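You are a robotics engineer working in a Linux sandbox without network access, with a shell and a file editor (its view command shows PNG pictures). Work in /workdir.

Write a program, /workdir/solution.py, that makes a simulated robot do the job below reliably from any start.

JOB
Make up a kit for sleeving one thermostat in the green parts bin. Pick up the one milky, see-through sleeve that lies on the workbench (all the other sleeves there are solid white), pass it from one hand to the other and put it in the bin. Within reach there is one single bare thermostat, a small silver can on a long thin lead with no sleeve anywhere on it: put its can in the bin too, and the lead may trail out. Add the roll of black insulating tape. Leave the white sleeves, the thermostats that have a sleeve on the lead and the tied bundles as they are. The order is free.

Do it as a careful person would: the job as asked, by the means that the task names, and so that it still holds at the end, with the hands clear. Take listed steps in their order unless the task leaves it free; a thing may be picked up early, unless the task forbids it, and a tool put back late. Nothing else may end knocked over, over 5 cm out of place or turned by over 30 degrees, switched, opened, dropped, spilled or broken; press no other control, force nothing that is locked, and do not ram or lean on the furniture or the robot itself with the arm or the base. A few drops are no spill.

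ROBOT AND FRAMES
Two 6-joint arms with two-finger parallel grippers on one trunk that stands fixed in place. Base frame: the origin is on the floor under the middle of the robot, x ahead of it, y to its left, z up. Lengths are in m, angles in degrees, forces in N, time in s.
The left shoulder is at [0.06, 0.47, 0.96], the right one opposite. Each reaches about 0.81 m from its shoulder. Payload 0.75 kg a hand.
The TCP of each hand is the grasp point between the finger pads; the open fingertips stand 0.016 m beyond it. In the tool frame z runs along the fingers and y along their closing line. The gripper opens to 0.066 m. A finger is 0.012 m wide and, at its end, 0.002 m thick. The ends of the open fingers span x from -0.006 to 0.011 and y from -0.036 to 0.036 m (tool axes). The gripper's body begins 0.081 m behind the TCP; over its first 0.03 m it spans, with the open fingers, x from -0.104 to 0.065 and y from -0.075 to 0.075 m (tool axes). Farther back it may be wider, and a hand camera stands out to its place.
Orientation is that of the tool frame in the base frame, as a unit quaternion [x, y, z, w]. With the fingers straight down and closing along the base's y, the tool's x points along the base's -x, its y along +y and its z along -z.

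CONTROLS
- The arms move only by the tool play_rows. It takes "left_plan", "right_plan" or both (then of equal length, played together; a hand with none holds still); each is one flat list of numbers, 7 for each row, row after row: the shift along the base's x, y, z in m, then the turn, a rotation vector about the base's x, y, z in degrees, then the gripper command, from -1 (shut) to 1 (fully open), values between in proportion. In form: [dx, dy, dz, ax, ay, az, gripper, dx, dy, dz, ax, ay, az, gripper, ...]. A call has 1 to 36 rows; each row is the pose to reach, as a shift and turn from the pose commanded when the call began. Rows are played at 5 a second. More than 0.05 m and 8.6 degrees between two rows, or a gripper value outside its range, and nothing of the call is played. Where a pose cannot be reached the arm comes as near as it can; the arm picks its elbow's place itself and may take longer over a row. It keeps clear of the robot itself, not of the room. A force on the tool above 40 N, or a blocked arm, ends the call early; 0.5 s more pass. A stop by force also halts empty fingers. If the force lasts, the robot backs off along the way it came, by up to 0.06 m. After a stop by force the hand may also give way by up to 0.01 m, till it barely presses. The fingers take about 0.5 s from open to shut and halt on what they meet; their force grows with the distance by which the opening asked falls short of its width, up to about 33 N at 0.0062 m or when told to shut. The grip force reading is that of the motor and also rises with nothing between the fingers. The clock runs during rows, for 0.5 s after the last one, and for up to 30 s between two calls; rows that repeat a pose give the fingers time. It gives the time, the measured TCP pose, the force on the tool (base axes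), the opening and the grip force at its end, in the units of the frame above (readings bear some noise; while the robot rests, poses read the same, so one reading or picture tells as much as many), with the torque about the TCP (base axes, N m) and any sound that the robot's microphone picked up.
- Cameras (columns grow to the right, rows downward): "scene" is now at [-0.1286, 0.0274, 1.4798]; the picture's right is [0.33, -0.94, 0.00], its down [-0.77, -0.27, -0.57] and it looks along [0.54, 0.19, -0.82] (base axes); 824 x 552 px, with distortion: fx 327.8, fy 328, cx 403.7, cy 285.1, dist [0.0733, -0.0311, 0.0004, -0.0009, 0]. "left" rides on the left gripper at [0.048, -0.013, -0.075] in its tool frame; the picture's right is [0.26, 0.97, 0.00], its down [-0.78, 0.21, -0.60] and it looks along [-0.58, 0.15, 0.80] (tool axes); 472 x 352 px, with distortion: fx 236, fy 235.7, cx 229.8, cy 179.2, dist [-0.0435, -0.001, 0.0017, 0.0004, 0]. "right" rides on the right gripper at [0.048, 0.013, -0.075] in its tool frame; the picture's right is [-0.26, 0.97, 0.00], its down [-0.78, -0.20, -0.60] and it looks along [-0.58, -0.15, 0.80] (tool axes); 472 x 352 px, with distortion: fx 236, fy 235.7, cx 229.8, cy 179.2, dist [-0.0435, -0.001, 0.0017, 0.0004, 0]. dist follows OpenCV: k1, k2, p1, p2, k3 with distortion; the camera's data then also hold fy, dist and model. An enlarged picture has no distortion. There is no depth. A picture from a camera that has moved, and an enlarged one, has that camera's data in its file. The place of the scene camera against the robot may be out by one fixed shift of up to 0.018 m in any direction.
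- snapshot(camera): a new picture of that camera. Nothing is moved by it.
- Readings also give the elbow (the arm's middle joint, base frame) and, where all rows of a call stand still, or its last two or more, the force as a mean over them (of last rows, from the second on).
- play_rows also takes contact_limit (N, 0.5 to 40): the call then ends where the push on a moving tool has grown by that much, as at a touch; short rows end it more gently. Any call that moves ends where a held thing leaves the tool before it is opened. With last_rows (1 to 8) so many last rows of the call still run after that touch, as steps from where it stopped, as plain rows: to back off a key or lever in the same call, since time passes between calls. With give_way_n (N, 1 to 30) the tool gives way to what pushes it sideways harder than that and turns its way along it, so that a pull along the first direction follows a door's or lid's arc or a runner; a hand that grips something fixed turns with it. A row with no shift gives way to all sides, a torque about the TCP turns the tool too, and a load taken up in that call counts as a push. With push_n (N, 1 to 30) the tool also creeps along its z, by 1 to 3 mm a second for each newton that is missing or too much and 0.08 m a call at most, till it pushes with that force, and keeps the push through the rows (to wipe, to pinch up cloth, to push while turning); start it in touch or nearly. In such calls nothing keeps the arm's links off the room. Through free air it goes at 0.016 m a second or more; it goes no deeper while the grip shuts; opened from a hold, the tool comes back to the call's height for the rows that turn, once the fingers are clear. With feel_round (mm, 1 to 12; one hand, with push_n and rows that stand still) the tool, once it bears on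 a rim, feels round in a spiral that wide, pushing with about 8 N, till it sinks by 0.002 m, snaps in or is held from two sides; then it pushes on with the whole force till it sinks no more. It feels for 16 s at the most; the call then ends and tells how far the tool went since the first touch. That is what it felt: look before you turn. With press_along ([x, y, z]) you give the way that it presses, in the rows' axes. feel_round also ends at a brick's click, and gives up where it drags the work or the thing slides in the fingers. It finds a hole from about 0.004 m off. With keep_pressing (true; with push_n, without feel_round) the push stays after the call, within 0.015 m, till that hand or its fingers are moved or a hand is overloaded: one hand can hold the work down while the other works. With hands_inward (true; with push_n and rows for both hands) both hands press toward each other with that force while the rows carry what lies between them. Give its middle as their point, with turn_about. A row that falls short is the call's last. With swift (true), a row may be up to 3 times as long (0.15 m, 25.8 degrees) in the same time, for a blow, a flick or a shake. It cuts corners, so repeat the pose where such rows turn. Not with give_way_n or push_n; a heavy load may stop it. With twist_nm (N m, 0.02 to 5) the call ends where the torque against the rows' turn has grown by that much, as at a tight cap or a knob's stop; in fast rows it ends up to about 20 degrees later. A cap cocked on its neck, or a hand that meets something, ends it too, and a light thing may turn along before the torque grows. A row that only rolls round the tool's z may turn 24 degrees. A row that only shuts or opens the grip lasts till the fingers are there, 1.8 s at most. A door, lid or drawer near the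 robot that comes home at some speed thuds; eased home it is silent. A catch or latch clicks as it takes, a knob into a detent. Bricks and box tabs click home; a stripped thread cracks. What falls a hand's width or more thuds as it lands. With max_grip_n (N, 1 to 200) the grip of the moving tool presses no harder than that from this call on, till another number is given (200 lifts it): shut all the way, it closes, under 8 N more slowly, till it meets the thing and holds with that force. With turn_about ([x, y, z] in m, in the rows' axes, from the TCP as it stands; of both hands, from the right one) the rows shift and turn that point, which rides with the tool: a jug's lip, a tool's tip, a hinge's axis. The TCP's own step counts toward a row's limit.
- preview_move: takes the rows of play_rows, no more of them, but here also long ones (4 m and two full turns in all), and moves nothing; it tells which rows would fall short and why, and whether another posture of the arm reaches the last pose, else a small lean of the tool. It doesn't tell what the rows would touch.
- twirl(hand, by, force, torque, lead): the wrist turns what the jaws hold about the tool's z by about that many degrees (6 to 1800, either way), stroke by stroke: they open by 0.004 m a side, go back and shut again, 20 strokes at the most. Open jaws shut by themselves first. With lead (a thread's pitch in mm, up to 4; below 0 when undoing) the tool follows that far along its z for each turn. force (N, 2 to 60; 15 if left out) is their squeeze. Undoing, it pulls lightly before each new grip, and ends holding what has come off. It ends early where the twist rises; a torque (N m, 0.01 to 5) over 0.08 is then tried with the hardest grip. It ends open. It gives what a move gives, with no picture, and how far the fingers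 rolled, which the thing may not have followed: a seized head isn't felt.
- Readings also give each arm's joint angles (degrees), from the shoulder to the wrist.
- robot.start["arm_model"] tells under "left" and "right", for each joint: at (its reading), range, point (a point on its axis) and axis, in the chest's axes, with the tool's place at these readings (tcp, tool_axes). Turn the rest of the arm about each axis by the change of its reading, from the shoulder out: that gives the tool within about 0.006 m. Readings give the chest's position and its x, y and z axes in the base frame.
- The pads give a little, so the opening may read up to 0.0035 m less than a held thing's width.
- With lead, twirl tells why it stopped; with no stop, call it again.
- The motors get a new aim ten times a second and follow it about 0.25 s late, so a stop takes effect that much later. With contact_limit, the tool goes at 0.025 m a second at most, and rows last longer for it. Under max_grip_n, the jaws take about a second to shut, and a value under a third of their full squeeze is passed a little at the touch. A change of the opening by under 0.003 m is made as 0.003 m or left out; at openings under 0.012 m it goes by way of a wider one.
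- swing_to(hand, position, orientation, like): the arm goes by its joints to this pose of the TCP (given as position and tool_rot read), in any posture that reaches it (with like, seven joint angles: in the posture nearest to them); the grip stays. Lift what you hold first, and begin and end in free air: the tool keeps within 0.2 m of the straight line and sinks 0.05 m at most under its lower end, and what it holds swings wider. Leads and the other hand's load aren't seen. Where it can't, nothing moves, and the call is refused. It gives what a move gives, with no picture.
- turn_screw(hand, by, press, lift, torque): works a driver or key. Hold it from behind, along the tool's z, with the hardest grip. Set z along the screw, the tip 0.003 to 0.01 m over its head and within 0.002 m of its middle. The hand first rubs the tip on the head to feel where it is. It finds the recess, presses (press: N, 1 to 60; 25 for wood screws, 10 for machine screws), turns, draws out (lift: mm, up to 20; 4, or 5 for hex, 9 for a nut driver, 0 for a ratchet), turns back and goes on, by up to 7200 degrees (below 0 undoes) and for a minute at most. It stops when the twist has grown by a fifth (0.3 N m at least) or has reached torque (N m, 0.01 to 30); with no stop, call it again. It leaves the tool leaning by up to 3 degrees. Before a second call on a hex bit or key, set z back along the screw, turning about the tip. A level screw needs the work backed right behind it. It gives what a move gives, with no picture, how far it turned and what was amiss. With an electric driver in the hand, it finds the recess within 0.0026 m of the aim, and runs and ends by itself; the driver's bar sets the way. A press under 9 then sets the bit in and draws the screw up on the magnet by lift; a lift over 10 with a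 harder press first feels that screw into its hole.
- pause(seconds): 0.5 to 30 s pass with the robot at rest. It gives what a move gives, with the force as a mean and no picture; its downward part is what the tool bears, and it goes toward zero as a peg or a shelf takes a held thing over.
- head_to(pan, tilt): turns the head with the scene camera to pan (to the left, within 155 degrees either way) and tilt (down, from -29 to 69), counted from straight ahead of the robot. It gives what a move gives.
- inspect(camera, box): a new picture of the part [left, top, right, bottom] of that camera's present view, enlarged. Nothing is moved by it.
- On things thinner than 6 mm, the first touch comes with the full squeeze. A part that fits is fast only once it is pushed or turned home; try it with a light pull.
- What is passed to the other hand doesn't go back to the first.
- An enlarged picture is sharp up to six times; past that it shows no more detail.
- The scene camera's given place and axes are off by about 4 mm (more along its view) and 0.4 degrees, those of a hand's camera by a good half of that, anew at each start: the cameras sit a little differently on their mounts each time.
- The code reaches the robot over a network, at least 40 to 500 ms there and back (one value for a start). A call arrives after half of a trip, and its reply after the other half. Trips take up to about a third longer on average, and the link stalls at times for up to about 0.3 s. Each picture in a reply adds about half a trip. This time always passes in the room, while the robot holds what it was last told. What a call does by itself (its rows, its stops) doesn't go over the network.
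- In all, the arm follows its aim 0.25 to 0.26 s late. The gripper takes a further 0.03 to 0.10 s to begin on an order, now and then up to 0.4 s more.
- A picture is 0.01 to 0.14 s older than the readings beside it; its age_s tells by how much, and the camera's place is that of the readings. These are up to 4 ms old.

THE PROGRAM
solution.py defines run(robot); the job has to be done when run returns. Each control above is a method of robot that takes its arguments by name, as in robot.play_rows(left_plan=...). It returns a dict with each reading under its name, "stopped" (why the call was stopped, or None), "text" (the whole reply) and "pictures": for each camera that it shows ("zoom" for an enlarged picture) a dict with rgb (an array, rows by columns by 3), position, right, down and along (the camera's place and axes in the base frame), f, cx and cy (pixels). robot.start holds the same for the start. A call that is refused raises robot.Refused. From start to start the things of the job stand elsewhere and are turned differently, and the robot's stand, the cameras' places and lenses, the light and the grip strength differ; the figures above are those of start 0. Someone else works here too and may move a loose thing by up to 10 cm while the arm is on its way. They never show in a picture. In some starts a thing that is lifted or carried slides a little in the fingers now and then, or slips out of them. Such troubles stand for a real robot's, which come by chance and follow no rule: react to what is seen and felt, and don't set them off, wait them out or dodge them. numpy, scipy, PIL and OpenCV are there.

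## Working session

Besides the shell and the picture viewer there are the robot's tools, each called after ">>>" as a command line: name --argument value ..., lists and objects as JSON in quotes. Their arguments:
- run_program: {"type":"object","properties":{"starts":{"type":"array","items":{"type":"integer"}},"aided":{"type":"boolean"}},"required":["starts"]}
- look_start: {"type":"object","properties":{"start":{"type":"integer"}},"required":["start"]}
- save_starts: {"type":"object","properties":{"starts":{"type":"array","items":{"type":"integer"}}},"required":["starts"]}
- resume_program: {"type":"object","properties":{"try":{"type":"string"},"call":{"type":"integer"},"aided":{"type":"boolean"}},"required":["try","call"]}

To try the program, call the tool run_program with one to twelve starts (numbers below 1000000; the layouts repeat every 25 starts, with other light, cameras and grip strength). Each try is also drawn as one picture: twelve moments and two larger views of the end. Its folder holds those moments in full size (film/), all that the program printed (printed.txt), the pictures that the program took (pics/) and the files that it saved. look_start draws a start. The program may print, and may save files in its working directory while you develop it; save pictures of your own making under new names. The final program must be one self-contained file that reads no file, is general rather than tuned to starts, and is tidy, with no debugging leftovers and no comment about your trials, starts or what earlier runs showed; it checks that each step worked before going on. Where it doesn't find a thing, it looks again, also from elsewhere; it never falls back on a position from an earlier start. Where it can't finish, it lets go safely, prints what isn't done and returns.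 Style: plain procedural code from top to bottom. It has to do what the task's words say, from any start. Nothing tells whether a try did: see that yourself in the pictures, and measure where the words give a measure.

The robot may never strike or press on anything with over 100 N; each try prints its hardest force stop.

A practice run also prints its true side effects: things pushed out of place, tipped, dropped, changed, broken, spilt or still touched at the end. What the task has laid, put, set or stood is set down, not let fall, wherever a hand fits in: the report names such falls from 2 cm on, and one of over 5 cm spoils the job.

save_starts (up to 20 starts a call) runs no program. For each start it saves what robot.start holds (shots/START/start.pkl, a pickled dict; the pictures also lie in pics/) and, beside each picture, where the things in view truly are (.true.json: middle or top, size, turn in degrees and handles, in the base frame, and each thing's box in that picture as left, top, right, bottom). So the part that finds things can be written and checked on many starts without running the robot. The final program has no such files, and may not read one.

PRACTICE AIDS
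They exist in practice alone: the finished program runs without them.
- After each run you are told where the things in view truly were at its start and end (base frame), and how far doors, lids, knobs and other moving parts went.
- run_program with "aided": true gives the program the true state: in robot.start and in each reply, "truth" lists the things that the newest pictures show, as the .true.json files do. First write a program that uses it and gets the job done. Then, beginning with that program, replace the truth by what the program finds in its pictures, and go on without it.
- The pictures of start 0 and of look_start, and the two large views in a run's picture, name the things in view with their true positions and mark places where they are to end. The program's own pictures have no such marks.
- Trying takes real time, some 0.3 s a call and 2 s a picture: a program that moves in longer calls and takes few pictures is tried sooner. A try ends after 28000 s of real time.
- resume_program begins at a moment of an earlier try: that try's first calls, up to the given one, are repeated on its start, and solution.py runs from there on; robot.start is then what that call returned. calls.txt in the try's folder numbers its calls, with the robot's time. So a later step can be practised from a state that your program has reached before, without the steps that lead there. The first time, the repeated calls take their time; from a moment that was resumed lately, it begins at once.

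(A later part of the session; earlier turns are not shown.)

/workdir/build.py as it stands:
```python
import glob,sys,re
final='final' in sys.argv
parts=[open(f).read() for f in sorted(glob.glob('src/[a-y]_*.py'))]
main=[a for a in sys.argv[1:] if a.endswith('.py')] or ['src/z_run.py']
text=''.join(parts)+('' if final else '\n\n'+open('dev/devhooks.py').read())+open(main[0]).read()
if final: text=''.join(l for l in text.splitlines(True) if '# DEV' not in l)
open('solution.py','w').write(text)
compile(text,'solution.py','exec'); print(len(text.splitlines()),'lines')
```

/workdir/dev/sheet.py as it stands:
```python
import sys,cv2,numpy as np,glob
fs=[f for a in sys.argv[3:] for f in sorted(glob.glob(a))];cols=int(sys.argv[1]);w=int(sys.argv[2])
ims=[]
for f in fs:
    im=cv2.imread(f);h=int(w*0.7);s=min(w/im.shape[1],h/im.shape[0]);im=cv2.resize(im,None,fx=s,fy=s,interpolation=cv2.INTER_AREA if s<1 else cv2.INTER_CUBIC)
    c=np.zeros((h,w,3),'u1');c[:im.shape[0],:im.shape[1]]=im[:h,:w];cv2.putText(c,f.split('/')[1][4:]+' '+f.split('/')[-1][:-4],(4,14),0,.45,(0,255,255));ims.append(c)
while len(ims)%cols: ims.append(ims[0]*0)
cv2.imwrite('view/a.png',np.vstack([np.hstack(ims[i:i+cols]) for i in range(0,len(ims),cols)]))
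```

```bash
cd /workdir && cat src/f_plan.py; cat dev/m_slip.py; cat dev/mkslip.sh; cat dev/devhooks.py
```

```text
# ---------------------------------------------------------------- planning

def along_edges(points, step=0.009):
    """Points along the edges of the hull of these corners."""
    points = np.array(points, float)
    hull = ConvexHull(points)
    edges = {tuple(sorted(np.delete(face, k))) for i, face in enumerate(hull.simplices)
             for k, j in enumerate(hull.neighbors[i]) if hull.equations[i, :3] @ hull.equations[j, :3] < 0.9999}
    return np.vstack([points] + [np.linspace(points[a], points[b], int(np.linalg.norm(points[a] - points[b]) / step) + 2)[1:-1]
                                 for a, b in edges])


def hand_shape(hand, opening):
    """Points on the outside of the gripper, in the tool frame."""
    side = SIDE[hand]
    rail = corners([-0.021, 0.021], [-0.076, 0.076], [-0.077, -0.1]) + corners([-0.036, 0.036], [-0.015, 0.015], [-0.097])
    bracket = [[x, y, z] for x, z in ((-0.036, -0.085), (-0.104, -0.096), (-0.117, -0.122), (-0.077, -0.14), (-0.03, -0.137))
               for y in (-0.021, 0.021)]
    camera = corners([0.03, 0.069], [side * 0.005, side * 0.026], [-0.075, -0.098])
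    wrist = corners([-0.027, 0.027], [-0.027, 0.027], [-0.11, -0.225])
    fingers = [finger_corners(opening, -1), finger_corners(opening, 1)]
    return np.vstack([along_edges(part) for part in (rail, bracket, camera, wrist, *fingers)]).astype(np.float32)


def bin_distances():
    """Distance to the bin's walls on a 2 mm grid over one half of it."""
    x, y, wall = BIN_LENGTH / 2, BIN_WIDTH / 2, 0.004
    boxes = [([-x, y - wall, 0], [x, y, BIN_HEIGHT]), ([x - wall, -y, 0], [x, y, BIN_HEIGHT]),
             ([x - 0.02, -y, 0.1], [x, y, 0.118]), ([-x - 0.003, -y, 0], [wall - x, y, BIN_FRONT]),
             ([-x, y - 0.013, 0], [wall - x, y, BIN_HEIGHT])]
    grid = np.ix_(np.arange(-85, 86) * 0.002, np.arange(65) * 0.002, np.arange(90) * 0.002)
    return np.min([np.sqrt(sum(np.maximum(np.maximum(a - axis, axis - b), 0) ** 2 for axis, a, b in zip(grid, low, high)))
                   for low, high in boxes], 0).astype(np.float32)


BIN_DISTANCES = bin_distances()


def carried(shape, place, axes):
    """A shape's points for one tool pose or a stack of them."""
    return shape @ np.swapaxes(axes, -1, -2) + place[..., None, :]


def make_load(points, grasp, pivots=False, tail=None):
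    """A thing's points as they ride with the tool.

    A sleeve pivots between the fingertips. A can dangles on its lead, whose tail trails
    off toward a given point; its middle alone is given.
    """
    return {"points": (points - grasp[0]) @ grasp[1], "pivots": pivots, "dangles": tail is not None, "tail": tail}


def load_points(load, pose):
    """Where a load is for one tool pose or a stack of them."""
    points = carried(load["points"], *pose)
    if not load["dangles"]:
        return points
    place = pose[0][..., None, :]
    middle = place + 0.96 * np.linalg.norm(load["points"]) * unit(unit(points - place) - CAN_DROOP * UP)
    return middle + corners(*np.outer(CAN_SWING, [-1, 1]))


def in_bin_frame(job, points):
    place, axes = job["chart"]["bin"]
    return (points - place) @ axes


def bin_gap(job, points):
    """The least distance of each set of points from the bin's walls."""
    local = in_bin_frame(job, points) / 0.002
    x, y, z = local[..., 0] + 85.5, np.abs(local[..., 1]) + 0.5, local[..., 2] + 0.5
    return BIN_DISTANCES[x.clip(0, 170).astype(int), y.clip(0, 64).astype(int), z.clip(0, 89).astype(int)].min(-1)


def short_of(value, least):
    return np.maximum(least - value, 0)


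def overreach(job, hand, place, axes):
    """By how much (m) a pose is beyond the arm's reach or the range of its joints."""
    error = job[hand]["error"]
    wrist = place - error[6:9] - HAND * (turn(-error[9:]) @ axes)[..., 2] - SHOULDER[hand]
    joints = joints_for(job, hand, place, axes)
    return (short_of(WRIST_REACH, np.linalg.norm(wrist, axis=-1))
            + 0.002 * (short_of(joints, JOINTS_LOW) + short_of(JOINTS_HIGH, joints)).sum(-1))


def leaning(forward_lean, left_lean, spin):
    """Tool axes: pointing down, spun about the vertical, then leant so that the fingers point ahead and left."""
    zero = 0 * spin
    return turn(np.stack([left_lean, -forward_lean, zero], -1)) @ turn(np.stack([zero, zero, spin], -1)) @ DOWN


def backed(pose, distance):
    """The pose drawn back along the fingers."""
    return pose[0] - distance * pose[1][..., 2], pose[1]


def raised(job, hand, pose, rise):
    """The pose lifted, and drawn toward the shoulder as far as the reach demands."""
    place = pose[0] + np.asarray(rise)[..., None] * UP
    wrist = place - job[hand]["error"][6:9] - HAND * pose[1][..., 2] - SHOULDER[hand]
    out = np.linalg.norm(wrist[..., :2], axis=-1, keepdims=True)
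    reach = WRIST_REACH - 0.1 * np.clip(rise, 0, 0.14)[..., None]
    most = np.sqrt(np.maximum(reach ** 2 - wrist[..., 2:] ** 2, 0.01))
    return place - short_of(most, out) * wrist * [1, 1, 0] / out, pose[1]


def search(cost, bounds):
    """The values within the bounds, followed by a spin, for which the cost is lowest; and that cost."""
    best = min((differential_evolution(cost, bounds + [(spin - 50, spin + 50)], vectorized=True, updating="deferred",
                                       seed=1, popsize=10, maxiter=120, tol=0, atol=0.0003, polish=False)
                for spin in (-135, -45, 45, 135)), key=lambda result: result.fun)
    return best.x, best.fun


def charge_for(fault):
    """The cost of being amiss by so much (m): above FEASIBLE, and steep."""
    return np.where(fault > 0, FEASIBLE + 5 * fault, 0)


def route_to(job, hand, goal, low):
    """The lowest route to a pose that keeps hand and load off the bin and the bench.

    Unless it is to be low, a long one runs above the height of the bin's rim.
    """
    arm = job[hand]
    shape = hand_shape(hand, opening_of(job, hand))
    start = true_pose(hand, arm["error"], arm["joints"])

    def room(pose):
        points = carried(shape, *pose)
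        if holds(job, hand):
            points = np.vstack([points, load_points(arm["load"], pose)])
        return min(bin_gap(job, points), (points[:, 2].min() - BENCH) / 2)

    needed = min(0.018, room(start) - 0.002, room(goal) - 0.002)
    lowest = 0 if low or np.linalg.norm((goal[0] - start[0])[:2]) < 0.1 else BIN_HEIGHT + 0.035
    for height in BENCH + np.arange(lowest, 0.3, 0.02):
        poses = [raised(job, hand, pose, height - pose[0][2]) for pose in (start, goal) if pose[0][2] < height]
        route = [joints_for(job, hand, *pose) for pose in poses + [goal]]
        track = track_through(hand, [arm["joints"], *route], 0.012)
        if all(room(true_pose(hand, arm["error"], joints)) >= needed for joints in track):
            break
    note("travel", hand, height - BENCH, needed)  # DEV
    return route


def travel(job, hand, goal, low=False):
    """Go to a pose through free air; after a stop that cost no load, go on once more, slowly."""
    loaded = holds(job, hand)
    return (move(job, {hand: route_to(job, hand, goal, low)})
            or (holds(job, hand) == loaded and move(job, {hand: route_to(job, hand, goal, low)}, step=0.012)))


def clutter_map(job, spared, size, lead=()):
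    """Heights of the things on the bench, a little enlarged, without what lies round the spared points or on a lead."""
    heights = job["chart"]["heights"].copy()
    for points, radius in ((spared, size), (lead, 0.003)):
        for point in points:
            cv2.circle(heights, tuple(int(n) for n in place_cell(point).round()), round(radius / CELL), 0, -1)
    return cv2.dilate(heights, disc(7))


def grasp_fault(job, hand, pose, shape, clutter):
    """By how much (m) grasp poses are out of reach, or too near the bin or other things."""
    points = carried(shape, *pose)
    cells = place_cell(points).astype(int)
    heights = clutter[cells[..., 1].clip(0, MAP_SHAPE[0] - 1), cells[..., 0].clip(0, MAP_SHAPE[1] - 1)]
    crowding = np.where(heights > 0, short_of(points[..., 2] - BENCH, heights + 0.003), 0).max(-1)
    hover = backed(pose, HOVER)
    room = np.minimum(bin_gap(job, points), bin_gap(job, carried(shape, *hover)))
    return overreach(job, hand, *pose) + overreach(job, hand, *hover) + short_of(room, 0.008), crowding + short_of(room, 0.016)


def choose_grasp(job, hand, spots, closings, height, opening, clutter, most_lean, most_tilt=12):
    """The best grasp at one of these spots, each with its level closing line; None if all are faulty.

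    The tool may lean about that line, and tilt across it. Its lowest corner is at this height.
    """
    grid = np.array(corners(range(len(spots)), range(-most_lean, most_lean + 1, 4), range(-most_tilt, most_tilt + 1, 6)))
    index, lean, tilt = grid.T
    closing, spot = closings[index], spots[index]
    ahead = np.cross(closing, -UP)
    axes = turn(ahead * tilt[:, None]) @ turn(closing * lean[:, None]) @ np.stack([ahead, closing, np.cross(ahead, closing)], -1)
    shape = hand_shape(hand, opening)
    place = spot - axes @ [0.002, 0, TIP]
    place = place + axes[..., 2] * ((BENCH + height - carried(shape, place, axes)[..., 2].min(-1)) / axes[:, 2, 2])[:, None]
    fault, crowding = grasp_fault(job, hand, (place, axes), shape, clutter)
    spin = joints_for(job, hand, place, axes)[:, 5]
    cost = charge_for(fault) + 2 * crowding + 0.0002 * np.abs(lean) + 0.001 * np.abs(tilt) + 0.00002 * np.abs(spin)
    best = np.argmin(cost)
    note("grasp", hand, grid[best], cost[best], fault[best], crowding[best])  # DEV
    return ((place[best], axes[best]), cost[best]) if cost[best] < FEASIBLE else None


def plan_placing(job, hand, load, width, joints):
    """The pose in the bin at which a load comes lowest, and its cost; None if there is none.

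    The hand's body is wider than the bin, so this is a search. It spares turning from these
    joint angles. A load that pivots or dangles is taken a little lower than the floor. A lead's
    tail has to leave between the fingertips, or it would stay hooked round one of them.
    """
    shape = hand_shape(hand, width + RELEASE)
    middle, axes = job["chart"]["bin"]
    give = GIVE if load["pivots"] or load["dangles"] else 0.0
    pivoted = dict(load, points=load["points"] @ turn([0, 30 * load["pivots"], 0]).T)

    def pose_of(x):
        return middle + x[:3].T @ axes.T, leaning(*x[3:])

    def over_floor(points):
        local = in_bin_frame(job, points)
        cells = ((local[..., :2] + FLOOR_HALF) / CELL).astype(int).clip(0, np.subtract(job["contents"].shape, 1))
        return (local[..., 2] - BIN_FLOOR - job["contents"][cells[..., 0], cells[..., 1]]).min(-1)

    def cost(x):
        pose = pose_of(x)
        body, held = carried(shape, *pose), load_points(load, pose)
        spread = np.abs(in_bin_frame(job, np.concatenate([held, load_points(pivoted, pose)], -2))).max(-2)
        fault = (overreach(job, hand, *pose) + short_of(over_floor(body), 0.002) + short_of(over_floor(held), -give)
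                 + short_of(FLOOR_HALF - 0.011, spread[:, :2]).sum(-1))
        room = bin_gap(job, body)
        for rise in (0.02, 0.045, 0.08, 0.12):
            way_in, way_out = raised(job, hand, pose, rise), raised(job, hand, backed(pose, WITHDRAWAL), rise - 0.02)
            room = np.min([room, bin_gap(job, carried(shape, *way_in)), bin_gap(job, carried(shape, *way_out))], 0)
            fault += short_of(bin_gap(job, load_points(load, way_in)), 0.003 if load["dangles"] else 0.01)
        heights = held[..., 2] - BENCH
        drawback = (heights.mean(-1) + heights.min(-1)) / 2 + 0.5 * short_of(room, 0.016)
        drawback += 0.00004 * np.abs(joints_for(job, hand, *pose)[:, 5] - joints[5])
        if load["pivots"]:
            drawback += short_of(0.045, heights.max(-1))
        if load["dangles"]:
            tail, closing = unit(load["tail"] - pose[0]), pose[1][:, :, 1]
            drawback += 0.06 * np.abs(np.sum(tail * closing, -1)) + 0.03 * np.abs(closing[:, 2])
            fault += 0.001 * short_of(65, np.abs(x[5]))
        return drawback + charge_for(fault + short_of(room, 0.008) + 0.2 * short_of(room, 0.001) * (BIN_HEIGHT - x[2]))

    values, least = search(cost, PLACINGS)
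    held = load_points(load, pose_of(values))[:, 2] - BENCH - BIN_FLOOR  # DEV
    note("placing", hand, least, values * [1000, 1000, 1000, 1, 1, 1], "low %.0f mean %.0f top %.0f" % (held.min() * 1000, held.mean() * 1000, held.max() * 1000))  # DEV
    return (pose_of(values), least) if least < FEASIBLE else None


def plan_pass(job, sleeve):
    """Poses of both hands, above the height of the bin's rim, for passing the sleeve (given in the left tool's frame)."""
    sleeve = sleeve if np.linalg.norm(sleeve[0]) < np.linalg.norm(sleeve[-1]) else sleeve[::-1]
    spot, inward = sleeve[-9], unit(sleeve[-12] - sleeve[-6])
    shapes = {hand: hand_shape(hand, PASS_OPENING) for hand in SIDE}
    wanted = job["chart"]["bin"][0] + [-0.11, 0.13, BIN_HEIGHT + 0.02]
    plans = []
    for side in (-1, 1):
        across = unit(np.cross(inward, np.cross([0, side, 0], inward)))
        fingers = unit(across + 0.25 * inward)
        toward = unit(inward - (inward @ fingers) * fingers)
        taker = np.column_stack([toward, np.cross(fingers, toward), fingers])

        def poses_of(x):
            place, axes = wanted + x[:3].T, leaning(*x[3:])
            return {"left": (place, axes), "right": (place + axes @ (spot - taker @ [0.002, 0, 0.006]), axes @ taker)}

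        def cost(x):
            poses, fault = poses_of(x), 0
            for hand, pose in poses.items():
                for station in (pose, backed(pose, 0.06)):
                    points = carried(shapes[hand], *station)
                    fault = fault + (overreach(job, hand, *station) + short_of(bin_gap(job, points), 0.025)
                                     + short_of(points[..., 2].min(-1), BENCH + BIN_HEIGHT + 0.012))
                fault = fault + 0.1 * short_of(SIDE[hand] * pose[1][:, 1, 2], 0.35)
            return 0.4 * np.linalg.norm(x[:3], axis=0) + charge_for(fault)

        values, least = search(cost, [(-0.08, 0.08), (-0.15, 0.1), (0, 0.15), (-30, 50), (-75, -15)])
        note("pass", side, least, values * [1000, 1000, 1000, 1, 1, 1])  # DEV
        plans.append((least, side, poses_of(values)))
    least, _, poses = min(plans)
    return poses if least < FEASIBLE else None


def plan_peep(job):
    """A pose from which the right hand's camera sees the bin's floor past the fingers."""
    middle, axes = job["chart"]["bin"]
    target, shape = middle + axes @ [-0.04, 0, 0], hand_shape("right", FULL_OPENING)

    def pose_of(x):
        tool = leaning(*x[3:])
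        return middle + x[:3].T @ axes.T - tool @ RIGHT_CAMERA, tool

    def cost(x):
        pose = pose_of(x)
        eye = pose[0] + pose[1] @ RIGHT_CAMERA
        aside = np.linalg.norm(unit(target - eye) - pose[1] @ RIGHT_CLEAR_SIGHT, axis=-1)
        fault = overreach(job, "right", *pose) + short_of(bin_gap(job, carried(shape, *pose)), 0.04)
        return 0.1 * aside + 0.3 * np.linalg.norm((target - eye)[:, :2], axis=-1) + charge_for(fault)

    values, least = search(cost, [(-0.25, 0), (-0.15, 0.05), (0.28, 0.33), (-10, 50), (-10, 50)])
    note("peep", least, values * [1000, 1000, 1000, 1, 1, 1])  # DEV
    return pose_of(values)


def plan_drawing(job, grasp, shape, thermostat, clutter):
    """The pose to which to draw the can so that its lead lies free and in easy reach; None if it won't gain."""
    middle, axes = thermostat[:2]
    shifts = np.array(corners(np.arange(-0.22, 0.001, 0.01), np.arange(-0.06, 0.091, 0.01), [0])) @ axes.T
    patch = np.array(corners(np.arange(-0.025, LEAD_PINCH + 0.025, 0.005), np.arange(-0.035, 0.036, 0.005), [0])) @ axes.T
    crowded = sample(clutter, place_cell(middle + shifts[:, None] + patch)) > 0
    fault, crowding = grasp_fault(job, "left", (grasp[0] + shifts, np.tile(grasp[1], (len(shifts), 1, 1))), shape, clutter)
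    pinches = middle + shifts + LEAD_PINCH * axes[:, 0]
    cost = (charge_for(fault + short_of(middle[0] + shifts[:, 0], BENCH_EDGE + 0.05)) + 2 * crowding + 0.5 * crowded.mean(1)
            + short_of(0.58, np.linalg.norm((pinches - SHOULDER["left"])[:, :2], axis=1))
            + short_of(in_bin_frame(job, pinches)[:, 1], BIN_WIDTH / 2 + 0.095) + 0.1 * np.linalg.norm(shifts, axis=1))
    best = np.argmin(cost)
    note("drawing", shifts[best], cost[best], crowded[best].mean(), in_bin_frame(job, pinches[best]))  # DEV
    return (grasp[0] + shifts[best], grasp[1]) if cost[best] < FEASIBLE and np.linalg.norm(shifts[best]) > 0.025 else None


class Slipper:
    """Practice only: lets the carried thing go once for each kind of load, at a random row."""
    def __init__(self, robot):
        self.robot, self.job, self.count, self.dropped = robot, None, {}, set()
        self.rng = np.random.default_rng(int(abs(robot.start["left_position"][0] * 1e5 + robot.start["right_position"][1] * 1e7)))
        self.when = {"sleeve": self.rng.choice([0, 1, 1, 2]), "rigid": self.rng.choice([0, 1, 1]), "lead": self.rng.choice([0, 1, 1])}
    def __getattr__(self, name):
        return getattr(self.robot, name)
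    def play_rows(self, **plans):
        for hand in SIDE:
            load, plan = self.job[hand]["load"], plans.get(hand + "_plan")
            if load is None or plan is None or len(plan) < 7 * 7: continue
            kind = "sleeve" if load["pivots"] else "lead" if load["dangles"] else "rigid"
            n = self.count[kind] = self.count.get(kind, -1) + 1
            if n == self.when[kind] and kind in KINDS:
                rows = int(self.rng.integers(3, len(plan) // 7))
                part = plan[:7 * rows]
                part += (part[-7:-1] + [-0.2]) * 3 + (part[-7:-1] + [-1.0]) * 3
                r = self.robot.play_rows(**{hand + "_plan": part[:252]})
                print("SLIP", kind, hand, np.round(r[hand + "_position"], 2), end=" ")
                note("SLIP", kind, hand, np.array(r[hand + "_position"]))
                return dict(r, stopped=f"({hand} hand): the held thing left the tool")
        return self.robot.play_rows(**plans)


KINDS = ("sleeve", "rigid", "lead")
plain_new_job = None
python3 - <<'E2'
s=open('/workdir/src/z_run.py').read().replace("    job = new_job(robot)\n","    robot = Slipper(robot)\n    job = robot.job = new_job(robot)\n")
open('/workdir/dev/m_slip_main.py','w').write(open('/workdir/dev/m_slip.py').read()+s)
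E2
sed -i 's/^            print("STOPPED".*/            print("STOP", job["reading"]["stopped"][8:62], end=" ")  # DEV/' src/e_arm.py
python3 build.py dev/m_slip_main.py
import pickle, time
NOTES = open("notes.txt", "w")
VIEWS = []
def note(*items):
    def fmt(x):
        if isinstance(x, np.ndarray): return np.array2string(x, precision=3 if np.abs(x).max() < 1.0 else 1, suppress_small=True, max_line_width=200)
        if isinstance(x, (float, np.floating)): return "%.4g" % x
        return str(x)
    print(*[fmt(x) for x in items], file=NOTES, flush=True)
def keep_view(job, hand, placed):
    tool, v = placed
    ch = job["chart"]
    im = v["rgb"][..., ::-1].astype("u1").copy(); im[~v["usable"], 0] = 110
    for u in project(v, cell_place(ch["cells"][::3], BENCH + .0015)): cv2.circle(im, tuple(int(n) for n in u.round()), 0, (0, 0, 255))
    P = BIN_HULL[0] @ ch["bin"][1].T + ch["bin"][0]
    for a, b, _, _ in BIN_HULL[1]:
        for u in project(v, np.linspace(P[a], P[b], 30)): cv2.circle(im, tuple(int(n) for n in u.round()), 0, (0, 255, 255))
    VIEWS.append(hand)
    cv2.imwrite("look%02d.jpg" % len(VIEWS), im)
    pickle.dump(dict(v, rgb=cv2.imencode(".png", v["rgb"].astype("u1"))[1], usable=np.packbits(v["usable"]), tool=tool, hand=hand, bin=ch["bin"]), open("view%02d.pkl" % len(VIEWS), "wb"))
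    note("   -> look%02d" % len(VIEWS), tool[0])
def peek(job, point, name, focal=1700):
    v = zoom_on(job, np.asarray(point), focal)
    cv2.imwrite(name + ".jpg", v["rgb"][..., ::-1].astype("u1"))
def keep_raw(job, hand, name):
    VIEWS.append(hand)
    cv2.imwrite("look%02d_%s.jpg" % (len(VIEWS), name), job["robot"].snapshot(camera=hand)["pictures"][hand]["rgb"][..., ::-1])

def keep_floor(before, after, changed):
    VIEWS.append("floor")
    ims = [np.clip(np.exp(p[0]) * [60, 120, 60] * p[1][..., None], 0, 255)[::-1, ::-1, ::-1] for p in (before, after)]
    ims.append(np.dstack([changed[::-1, ::-1] * 255.] * 3))
    cv2.imwrite("look%02d_floor.jpg" % len(VIEWS), np.hstack(ims).astype("u1"))

def keep_chart(job):
    VIEWS.append("chart")
    ch = job["chart"]
    cv2.imwrite("look%02d_chart.jpg" % len(VIEWS), np.clip(top_view(ch["view"], BENCH)[0][200:, 100:750, ::-1], 0, 255).astype("u1"))
    v = ch["view"]
    pickle.dump(dict(v, rgb=cv2.imencode(".png", np.clip(v["rgb"] * 200, 0, 65535).astype("u2") >> 7 << 7)[1], lift=ch["lift"], usable=np.packbits(v["usable"]), errors={h: job[h]["error"] for h in SIDE}), open("chart%02d.pkl" % len(VIEWS), "wb"))
    note("chart -> %02d" % len(VIEWS), ch["bin"][0], turn_vector(ch["bin"][1])[2], ch["lift"])
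```

```bash
cd /workdir && python3 build.py && grep -c Slipper solution.py; ls runs | tail -20
```

```text
1660 lines
0
023_start36
023_start41
023_start42
023_start52
024_start30
024_start32
024_start33
024_start34
024_start35
024_start37
024_start38
024_start41
025_start39
025_start40
025_start44
025_start45
025_start46
025_start47
025_start48
025_start49
```

>>> run_program --starts '[53,61,56,55,57,64]'

```text
start 53: the program ran to its end; ended at 414 s after 170 calls; force stops 0; side effects: milky sleeve was let fall 4 cm into its place; picture: runs/026_start53/film.png
truly, at the start (base frame, m): milky sleeve middle [0.574, 0.14, 0.782], turned -90.0 degrees; green parts bin middle [0.63, -0.02, 0.842], turned -90.0 degrees; thermostat middle [0.667, 0.164, 0.789], turned -104.0 degrees; insulating tape middle [0.516, 0.137, 0.789], turned -163.0 degrees; half-sleeved thermostat middle [0.452, 0.071, 0.789], turned 4.0 degrees; sleeved thermostat middle [0.488, 0.227, 0.789], turned -102.0 degrees; lead wire middle [0.44, 0.303, 0.782]; half-fitted sleeve middle [0.432, 0.313, 0.782], turned 84.0 degrees; sleeved thermostat middle [0.522, 0.243, 0.789], turned -82.0 degrees; sleeved thermostat middle [0.513, 0.286, 0.789], turned -76.0 degrees; fitted sleeve middle [0.541, 0.225, 0.785], turned 5.0 degrees; sleeved thermostat middle [0.501, 0.329, 0.789], turned -90.0 degrees; sleeved thermostat middle [0.539, 0.272, 0.789], turned -130.0 degrees; wide sleeve bundle middle [0.478, -0.328, 0.809], turned -90.0 degrees; fitted sleeve middle [0.576, 0.253, 0.785], turned 12.0 degrees; fitted sleeve middle [0.587, 0.248, 0.788], turned -20.0 degrees
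truly, at the end (base frame, m): milky sleeve middle [0.593, -0.004, 0.786], turned 94.0 degrees; green parts bin middle [0.627, -0.019, 0.842], turned -90.0 degrees; thermostat middle [0.565, -0.009, 0.809], turned -111.0 degrees; insulating tape middle [0.58, -0.001, 0.797], turned -49.0 degrees; wide sleeve bundle middle [0.478, -0.328, 0.809], turned -90.0 degrees; half-fitted sleeve middle [0.432, 0.313, 0.782], turned 84.0 degrees; lead wire middle [0.44, 0.303, 0.782]; sleeved thermostat middle [0.501, 0.329, 0.789], turned -90.0 degrees; sleeved thermostat middle [0.513, 0.286, 0.789], turned -76.0 degrees
eeve 1 159 | tape 2 304 | stat 2 406 |

start 61: the program ran to its end; ended at 380 s after 155 calls; force stops 1, the hardest at 40 N; side effects: none; picture: runs/026_start61/film.png
truly, at the start (base frame, m): milky sleeve middle [0.524, 0.04, 0.782], turned -90.0 degrees; green parts bin middle [0.58, -0.12, 0.842], turned -90.0 degrees; thermostat middle [0.617, 0.064, 0.789], turned -104.0 degrees; insulating tape middle [0.466, 0.048, 0.789], turned -96.0 degrees; half-fitted sleeve middle [0.382, 0.213, 0.782], turned 84.0 degrees; lead wire middle [0.39, 0.203, 0.782]; sleeved thermostat middle [0.438, 0.127, 0.789], turned -102.0 degrees; sleeved thermostat middle [0.463, 0.186, 0.789], turned -76.0 degrees; sleeved thermostat middle [0.451, 0.23, 0.789], turned -90.0 degrees; sleeved thermostat middle [0.472, 0.143, 0.789], turned -82.0 degrees; sleeved thermostat middle [0.489, 0.172, 0.789], turned -130.0 degrees; fitted sleeve middle [0.491, 0.125, 0.785], turned 5.0 degrees; fitted sleeve middle [0.504, 0.222, 0.785], turned -13.0 degrees; fitted sleeve middle [0.517, 0.19, 0.785], turned 0.0 degrees; half-sleeved thermostat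 middle [0.402, -0.029, 0.789], turned 4.0 degrees; fitted sleeve middle [0.526, 0.153, 0.785], turned 12.0 degrees
truly, at the end (base frame, m): milky sleeve middle [0.556, -0.123, 0.786], turned 130.0 degrees; green parts bin middle [0.58, -0.12, 0.842], turned -90.0 degrees; thermostat middle [0.526, -0.114, 0.791], turned -122.0 degrees; insulating tape middle [0.57, -0.094, 0.795], turned -86.0 degrees; wide sleeve bundle middle [0.428, -0.428, 0.809], turned -90.0 degrees; sleeve middle [0.52, 0.383, 0.782], turned -44.0 degrees; half-fitted sleeve middle [0.382, 0.213, 0.782], turned 84.0 degrees; sleeve middle [0.523, 0.362, 0.782], turned 132.0 degrees; lead wire middle [0.39, 0.203, 0.782]; sleeve middle [0.547, 0.418, 0.782], turned 168.0 degrees; sleeved thermostat middle [0.451, 0.23, 0.789], turned -90.0 degrees; sleeve middle [0.547, 0.382, 0.784], turned -40.0 degrees; sleeve middle [0.56, 0.504, 0.782], turned -28.0 degrees
eeve 1 154 | STOP in row 3 (right hand): the force on the tool passed it tape 2 262 | stat 2 370 |

start 56: the program ran to its end; ended at 384 s after 142 calls; force stops 0; side effects: none; picture: runs/026_start56/film.png
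truly, at the start (base frame, m): milky sleeve middle [0.524, 0.09, 0.782], turned -90.0 degrees; green parts bin middle [0.58, -0.07, 0.842], turned -90.0 degrees; thermostat middle [0.617, 0.114, 0.789], turned -104.0 degrees; insulating tape middle [0.463, 0.079, 0.789], turned -5.0 degrees; sleeved thermostat middle [0.438, 0.177, 0.789], turned -102.0 degrees; lead wire middle [0.39, 0.253, 0.782]; half-fitted sleeve middle [0.382, 0.263, 0.782], turned 84.0 degrees; half-sleeved thermostat middle [0.402, 0.021, 0.789], turned 4.0 degrees; sleeved thermostat middle [0.472, 0.193, 0.789], turned -82.0 degrees; sleeved thermostat middle [0.463, 0.236, 0.789], turned -76.0 degrees; sleeved thermostat middle [0.451, 0.28, 0.789], turned -90.0 degrees; fitted sleeve middle [0.491, 0.175, 0.785], turned 5.0 degrees; sleeved thermostat middle [0.489, 0.222, 0.789], turned -130.0 degrees; fitted sleeve middle [0.526, 0.203, 0.785], turned 12.0 degrees; fitted sleeve middle [0.517, 0.24, 0.785], turned 0.0 degrees; fitted sleeve middle [0.537, 0.198, 0.788], turned -20.0 degrees
truly, at the end (base frame, m): milky sleeve middle [0.567, -0.064, 0.786], turned 113.0 degrees; green parts bin middle [0.58, -0.07, 0.842], turned -90.0 degrees; thermostat middle [0.512, -0.081, 0.788], turned -78.0 degrees; insulating tape middle [0.551, -0.067, 0.797], turned -92.0 degrees; wide sleeve bundle middle [0.428, -0.378, 0.809], turned -90.0 degrees; half-fitted sleeve middle [0.382, 0.263, 0.782], turned 84.0 degrees; lead wire middle [0.39, 0.253, 0.782]; sleeved thermostat middle [0.451, 0.28, 0.789], turned -90.0 degrees; sleeve middle [0.52, 0.433, 0.782], turned -44.0 degrees; sleeve middle [0.524, 0.412, 0.782], turned 132.0 degrees; sleeve middle [0.518, 0.339, 0.782],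 turned -157.0 degrees; sleeve middle [0.547, 0.432, 0.784], turned -40.0 degrees; sleeve middle [0.547, 0.468, 0.782], turned 168.0 degrees; sleeved thermostat middle [0.463, 0.236, 0.789], turned -76.0 degrees; sleeve middle [0.556, 0.432, 0.782], turned -45.0 degrees; fitted sleeve middle [0.504, 0.272, 0.785], turned -13.0 degrees
eeve 1 175 | tape 1 256 | stat 2 376 |

start 55: the program ran to its end; ended at 341 s after 143 calls; force stops 0; side effects: none; picture: runs/026_start55/film.png
truly, at the start (base frame, m): milky sleeve middle [0.574, 0.14, 0.782], turned -90.0 degrees; green parts bin middle [0.63, -0.02, 0.842], turned -90.0 degrees; thermostat middle [0.667, 0.164, 0.789], turned -104.0 degrees; insulating tape middle [0.497, 0.131, 0.789], turned 24.0 degrees; lead wire middle [0.44, 0.303, 0.782]; half-fitted sleeve middle [0.432, 0.313, 0.782], turned 84.0 degrees; sleeved thermostat middle [0.488, 0.227, 0.789], turned -102.0 degrees; sleeved thermostat middle [0.513, 0.286, 0.789], turned -76.0 degrees; sleeved thermostat middle [0.522, 0.243, 0.789], turned -82.0 degrees; sleeved thermostat middle [0.501, 0.33, 0.789], turned -90.0 degrees; sleeved thermostat middle [0.539, 0.272, 0.789], turned -130.0 degrees; half-sleeved thermostat middle [0.452, 0.071, 0.789], turned 4.0 degrees; fitted sleeve middle [0.541, 0.225, 0.785], turned 5.0 degrees; fitted sleeve middle [0.554, 0.322, 0.785], turned -13.0 degrees; fitted sleeve middle [0.567, 0.29, 0.785], turned 0.0 degrees; fitted sleeve middle [0.576, 0.253, 0.785], turned 12.0 degrees
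truly, at the end (base frame, m): milky sleeve middle [0.587, -0.007, 0.786], turned 79.0 degrees; green parts bin middle [0.629, -0.02, 0.842], turned -90.0 degrees; thermostat middle [0.558, 0.006, 0.808], turned -110.0 degrees; insulating tape middle [0.59, -0.007, 0.799], turned -60.0 degrees; wide sleeve bundle middle [0.479, -0.328, 0.809], turned -90.0 degrees; half-fitted sleeve middle [0.432, 0.313, 0.782], turned 84.0 degrees; lead wire middle [0.44, 0.303, 0.782]; sleeved thermostat middle [0.501, 0.33, 0.789], turned -90.0 degrees; sleeved thermostat middle [0.513, 0.286, 0.789], turned -76.0 degrees
eeve 1 159 | tape 1 232 | stat 2 334 |

start 57: the program ran to its end; ended at 333 s after 142 calls; force stops 0; side effects: none; picture: runs/026_start57/film.png
truly, at the start (base frame, m): milky sleeve middle [0.524, 0.19, 0.782], turned -90.0 degrees; green parts bin middle [0.58, 0.03, 0.842], turned -90.0 degrees; thermostat middle [0.617, 0.214, 0.789], turned -104.0 degrees; insulating tape middle [0.462, 0.189, 0.789], turned 153.0 degrees; sleeved thermostat middle [0.438, 0.277, 0.789], turned -102.0 degrees; lead wire middle [0.39, 0.353, 0.782]; half-fitted sleeve middle [0.382, 0.363, 0.782], turned 84.0 degrees; sleeved thermostat middle [0.463, 0.336, 0.789], turned -76.0 degrees; sleeved thermostat middle [0.472, 0.293, 0.789], turned -82.0 degrees; sleeved thermostat middle [0.451, 0.38, 0.789], turned -90.0 degrees; sleeved thermostat middle [0.489, 0.322, 0.789], turned -130.0 degrees; fitted sleeve middle [0.491, 0.275, 0.785], turned 5.0 degrees; fitted sleeve middle [0.517, 0.34, 0.785], turned 0.0 degrees; fitted sleeve middle [0.504, 0.372, 0.785], turned -13.0 degrees; fitted sleeve middle [0.526, 0.303, 0.785],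 turned 12.0 degrees; fitted sleeve middle [0.537, 0.298, 0.788], turned -19.0 degrees
truly, at the end (base frame, m): green parts bin middle [0.58, 0.03, 0.842], turned -90.0 degrees; thermostat middle [0.605, 0.055, 0.788], turned -127.0 degrees; insulating tape middle [0.527, 0.015, 0.797], turned 64.0 degrees; half-fitted sleeve middle [0.382, 0.363, 0.782], turned 84.0 degrees; lead wire middle [0.39, 0.353, 0.782]; sleeved thermostat middle [0.451, 0.38, 0.789], turned -90.0 degrees; wide sleeve bundle middle [0.429, -0.278, 0.809], turned -90.0 degrees; sleeved thermostat middle [0.463, 0.336, 0.789], turned -76.0 degrees; sleeved thermostat middle [0.438, 0.277, 0.789], turned -102.0 degrees; fitted sleeve middle [0.504, 0.372, 0.785], turned -13.0 degrees; sleeved thermostat middle [0.489, 0.322, 0.789], turned -130.0 degrees; sleeve middle [0.518, 0.439, 0.782], turned -157.0 degrees; sleeved thermostat middle [0.472, 0.293, 0.789], turned -82.0 degrees; sleeve middle [0.523, 0.512, 0.782], turned 132.0 degrees; sleeve middle [0.52, 0.533, 0.782], turned -44.0 degrees; fitted sleeve middle [0.517, 0.34, 0.785], turned 0.0 degrees
eeve 1 156 | tape 1 228 | stat 2 326 |

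start 64: the program ran to its end; ended at 429 s after 153 calls; force stops 0; side effects: none; picture: runs/026_start64/film.png
truly, at the start (base frame, m): milky sleeve middle [0.524, 0.09, 0.782], turned -90.0 degrees; green parts bin middle [0.58, -0.07, 0.842], turned -90.0 degrees; thermostat middle [0.617, 0.114, 0.789], turned -104.0 degrees; insulating tape middle [0.467, 0.084, 0.789], turned -108.0 degrees; lead wire middle [0.39, 0.253, 0.782]; half-fitted sleeve middle [0.382, 0.263, 0.782], turned 84.0 degrees; sleeved thermostat middle [0.438, 0.177, 0.789], turned -102.0 degrees; sleeved thermostat middle [0.463, 0.236, 0.789], turned -76.0 degrees; sleeved thermostat middle [0.472, 0.193, 0.789], turned -82.0 degrees; half-sleeved thermostat middle [0.402, 0.021, 0.789], turned 4.0 degrees; sleeved thermostat middle [0.451, 0.28, 0.789], turned -90.0 degrees; sleeved thermostat middle [0.489, 0.222, 0.789], turned -130.0 degrees; fitted sleeve middle [0.491, 0.175, 0.785], turned 5.0 degrees; fitted sleeve middle [0.504, 0.272, 0.785], turned -13.0 degrees; fitted sleeve middle [0.517, 0.24, 0.785], turned 0.0 degrees; fitted sleeve middle [0.526, 0.203, 0.785], turned 12.0 degrees
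truly, at the end (base frame, m): milky sleeve middle [0.501, -0.096, 0.79], turned 124.0 degrees; green parts bin middle [0.581, -0.07, 0.842], turned -90.0 degrees; thermostat middle [0.522, -0.074, 0.788], turned -113.0 degrees; insulating tape middle [0.564, -0.052, 0.793], turned -125.0 degrees; wide sleeve bundle middle [0.428, -0.378, 0.809], turned -90.0 degrees; half-fitted sleeve middle [0.382, 0.263, 0.782], turned 84.0 degrees; lead wire middle [0.39, 0.253, 0.782]; sleeved thermostat middle [0.451, 0.28, 0.789], turned -90.0 degrees; sleeve middle [0.52, 0.433, 0.782], turned -44.0 degrees; sleeve middle [0.524, 0.412, 0.782], turned 132.0 degrees; sleeve middle [0.518, 0.339, 0.782], turned -157.0 degrees; sleeve middle [0.547, 0.432, 0.784], turned -40.0 degrees; sleeve middle [0.547, 0.468, 0.782], turned 168.0 degrees; sleeved thermostat middle [0.463, 0.236, 0.789], turned -76.0 degrees; sleeve middle [0.556, 0.432, 0.782], turned -45.0 degrees; fitted sleeve middle [0.504, 0.272, 0.785], turned -13.0 degrees
eeve 1 178 | tape 2 298 | stat 2 422 |
```

```bash
cd /workdir && for s in 53 55 57; do echo == $s; grep -n "placing\|pass \|grip \|grasp" runs/026_start$s/notes.txt | head -16; done; ls runs/026_start53 | head -60
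```

```text
== 53
4:grip left 9 0.066 0.066 0 None
9:grip left 16.2 0.066 0.066 0.1 None
15:grip right 27.1 0.066 0.066 0 None
20:grip right 34 0.066 0.066 0 None
26:grip right 39.4 0.066 0.066 0.1 None
35:grasp left [ 0 -8  0] 0.002612 0 0
36:grip left 60.8 0.02 0.0196 0.1 None
48:grip left 74.1 0 0.0036 21.4 None
50:pass -1 0.00527 [  -2.2   -0.1   13.   -13.4  -34.7 -126. ]
51:pass 1 0.005641 [ -1.3  -0.3  14.   19.3 -61.  -48.7]
56:grip right 86.2 0.04 0.04 0 None
63:grip right 103.8 0 0.0036 20.9 None
64:grip left 105.2 0.04 0.0396 0.1 None
67:placing right 0.0485 [-52.9  23.5  62.5  34.7  14.7  66.6] low -9 mean 31 top 65
77:grip right 136.4 0.0154 0.0154 0.1 None
81:grip right 151.7 0.066 0.0658 0 None
== 55
4:grip left 9.6 0.066 0.066 0.1 None
9:grip left 16.7 0.066 0.066 0.1 None
15:grip right 27.7 0.066 0.066 0.1 None
20:grip right 34.9 0.066 0.066 0 None
26:grip right 40.3 0.066 0.066 0.1 None
35:grasp left [ 0 -4  0] 0.001771 0 0
36:grip left 61.4 0.02 0.0201 0 None
48:grip left 75.1 0 0.0033 32.8 None
50:pass -1 0.005194 [  -1.8   -0.4   12.9  -13.7  -31.4 -128. ]
51:pass 1 0.005622 [ -0.   -1.   14.   18.  -60.8 -50. ]
56:grip right 87.1 0.04 0.0399 0.1 None
63:grip right 105 0 0.0018 33.5 None
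64:grip left 106.5 0.04 0.0405 0 None
67:placing right 0.04794 [-61.2  17.6  62.5  30.3  13.8  65. ] low -9 mean 31 top 64
77:grip right 137.2 0.0138 0.0138 0.1 None
81:grip right 152 0.066 0.066 0.1 None
== 57
4:grip left 9.5 0.066 0.066 0.1 None
9:grip left 16 0.066 0.066 0 None
15:grip right 26.4 0.066 0.066 0.1 None
20:grip right 33.9 0.066 0.066 0.1 None
26:grip right 39.1 0.066 0.066 0 None
35:grasp left [ 0 -4  0] 0.001874 0 0
36:grip left 60 0.02 0.0205 0 None
48:grip left 72.9 0 0.0034 30 None
50:pass -1 0.003773 [  -0.1    0.5    9.4  -30.   -30.7 -135.2]
51:pass 1 0.005039 [ -0.4   0.5  12.6  18.7 -57.7 -54.5]
56:grip right 86 0.04 0.04 0.1 None
63:grip right 103.3 0 0.0023 29.7 None
64:grip left 104.7 0.04 0.0406 0.1 None
67:placing right 0.05191 [-58.5  10.7  64.9  33.6  15.3  61.9] low -9 mean 32 top 68
77:grip right 134.3 0.0141 0.014 0.1 None
81:grip right 149.1 0.066 0.066 0 None
calls.txt
chart01.pkl
chart07.pkl
chart18.pkl
chart28.pkl
chart38.pkl
chart44.pkl
chart52.pkl
film
film.png
look01_chart.jpg
look02.jpg
look03.jpg
look04.jpg
look05.jpg
look06.jpg
look07_chart.jpg
look08.jpg
look09.jpg
look10_at_grasp.jpg
look11.jpg
look12.jpg
look13_pass.jpg
look14.jpg
look15.jpg
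look16_in_bin.jpg
look17_out.jpg
look18_chart.jpg
look19.jpg
look20_floor.jpg
look21.jpg
look22.jpg
look23_at_grasp.jpg
look24.jpg
look25.jpg
look26_in_bin.jpg
look27_out.jpg
look28_chart.jpg
look29.jpg
look30_floor.jpg
look31.jpg
look32.jpg
look33_at_grasp.jpg
look34.jpg
look35.jpg
look36_in_bin.jpg
look37_out.jpg
look38_chart.jpg
look39.jpg
look40_floor.jpg
look41.jpg
look42.jpg
look43_at_grasp.jpg
look44_chart.jpg
look45.jpg
look46.jpg
look47_at_grasp.jpg
look48.jpg
look49.jpg
look50_in_bin.jpg
```

```bash
cd /workdir && sed -n 56,80p runs/026_start53/notes.txt; python3 dev/sheet.py 4 472 runs/026_start53/look1[3-7]*.jpg runs/026_start53/look19.jpg runs/026_start57/look19.jpg $(ls runs/026_start57/look*_floor.jpg | head -1)
```

```text
grip right 86.2 0.04 0.04 0 None
travel right 0.16 0.018
move right 97.8 [-0.4 -1.3  0.6] [ 0.416 -0.446 -0.548] 0.04 False F 29
look right False [0. 0. 0.] [0. 0. 0.] [3.4 2.8 4. ] 0/12 0/0
   -> look12 [0.482 0.008 0.987]
move right 100.4 [0.857 0.331 0.994] [ 0.322 -0.267  0.152] 0.04 False F 31
move right 102.2 [ 0.096 -0.61   0.339] [ 0.109 -0.051  0.186] 0.04 False F 25
grip right 103.8 0 0.0036 20.9 None
grip left 105.2 0.04 0.0396 0.1 None
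move left 107.5 [-1.7  0.8  0.2] [-0.256  0.056 -0.043] 0.0396 False F 10
move left 113.9 [ 2.2 -1.2  0.2] [ 0.344  0.688 -0.344] 0.0396 False F 12
placing right 0.0485 [-52.9  23.5  62.5  34.7  14.7  66.6] low -9 mean 31 top 65
travel right 0.24 0.018
move right 127.2 [-1.1  0.5 -3.6] [-0.38   0.417  0.209] 0.0034 False F 8
look right True [-0.585  0.09  -0.896] [ 0.27   0.552 -0.603] [1.2 1.2 1.4] 241/335 272/276
   -> look14 [ 0.5 -0.   1. ]
travel right 0 0.018
move right 129.5 [-0.452 -0.171  0.991] [-0.116  0.172 -0.034] 0.0034 False F 29
look right True [ 2.3 -0.3 -0.3] [ 0.093  0.218 -0.205] [1.1 1.1 1. ] 72/124 344/344
   -> look15 [ 0.544 -0.027  0.993]
move right 134.3 [-0.7  3.7  8.2] [ 0.186 -0.701  0.086] 0.0034 True F 28
grip right 136.4 0.0154 0.0154 0.1 None
move right 141.6 [-1.7  0.2 -6.8] [-0.949  0.701  0.194] 0.0154 False F 11
move right 147.7 [2.  0.1 6.8] [ 0.229 -0.458  0.115] 0.0154 False F 12
chart -> 18 [ 0.626 -0.018  0.78 ] -0.02515 -0.007768
```

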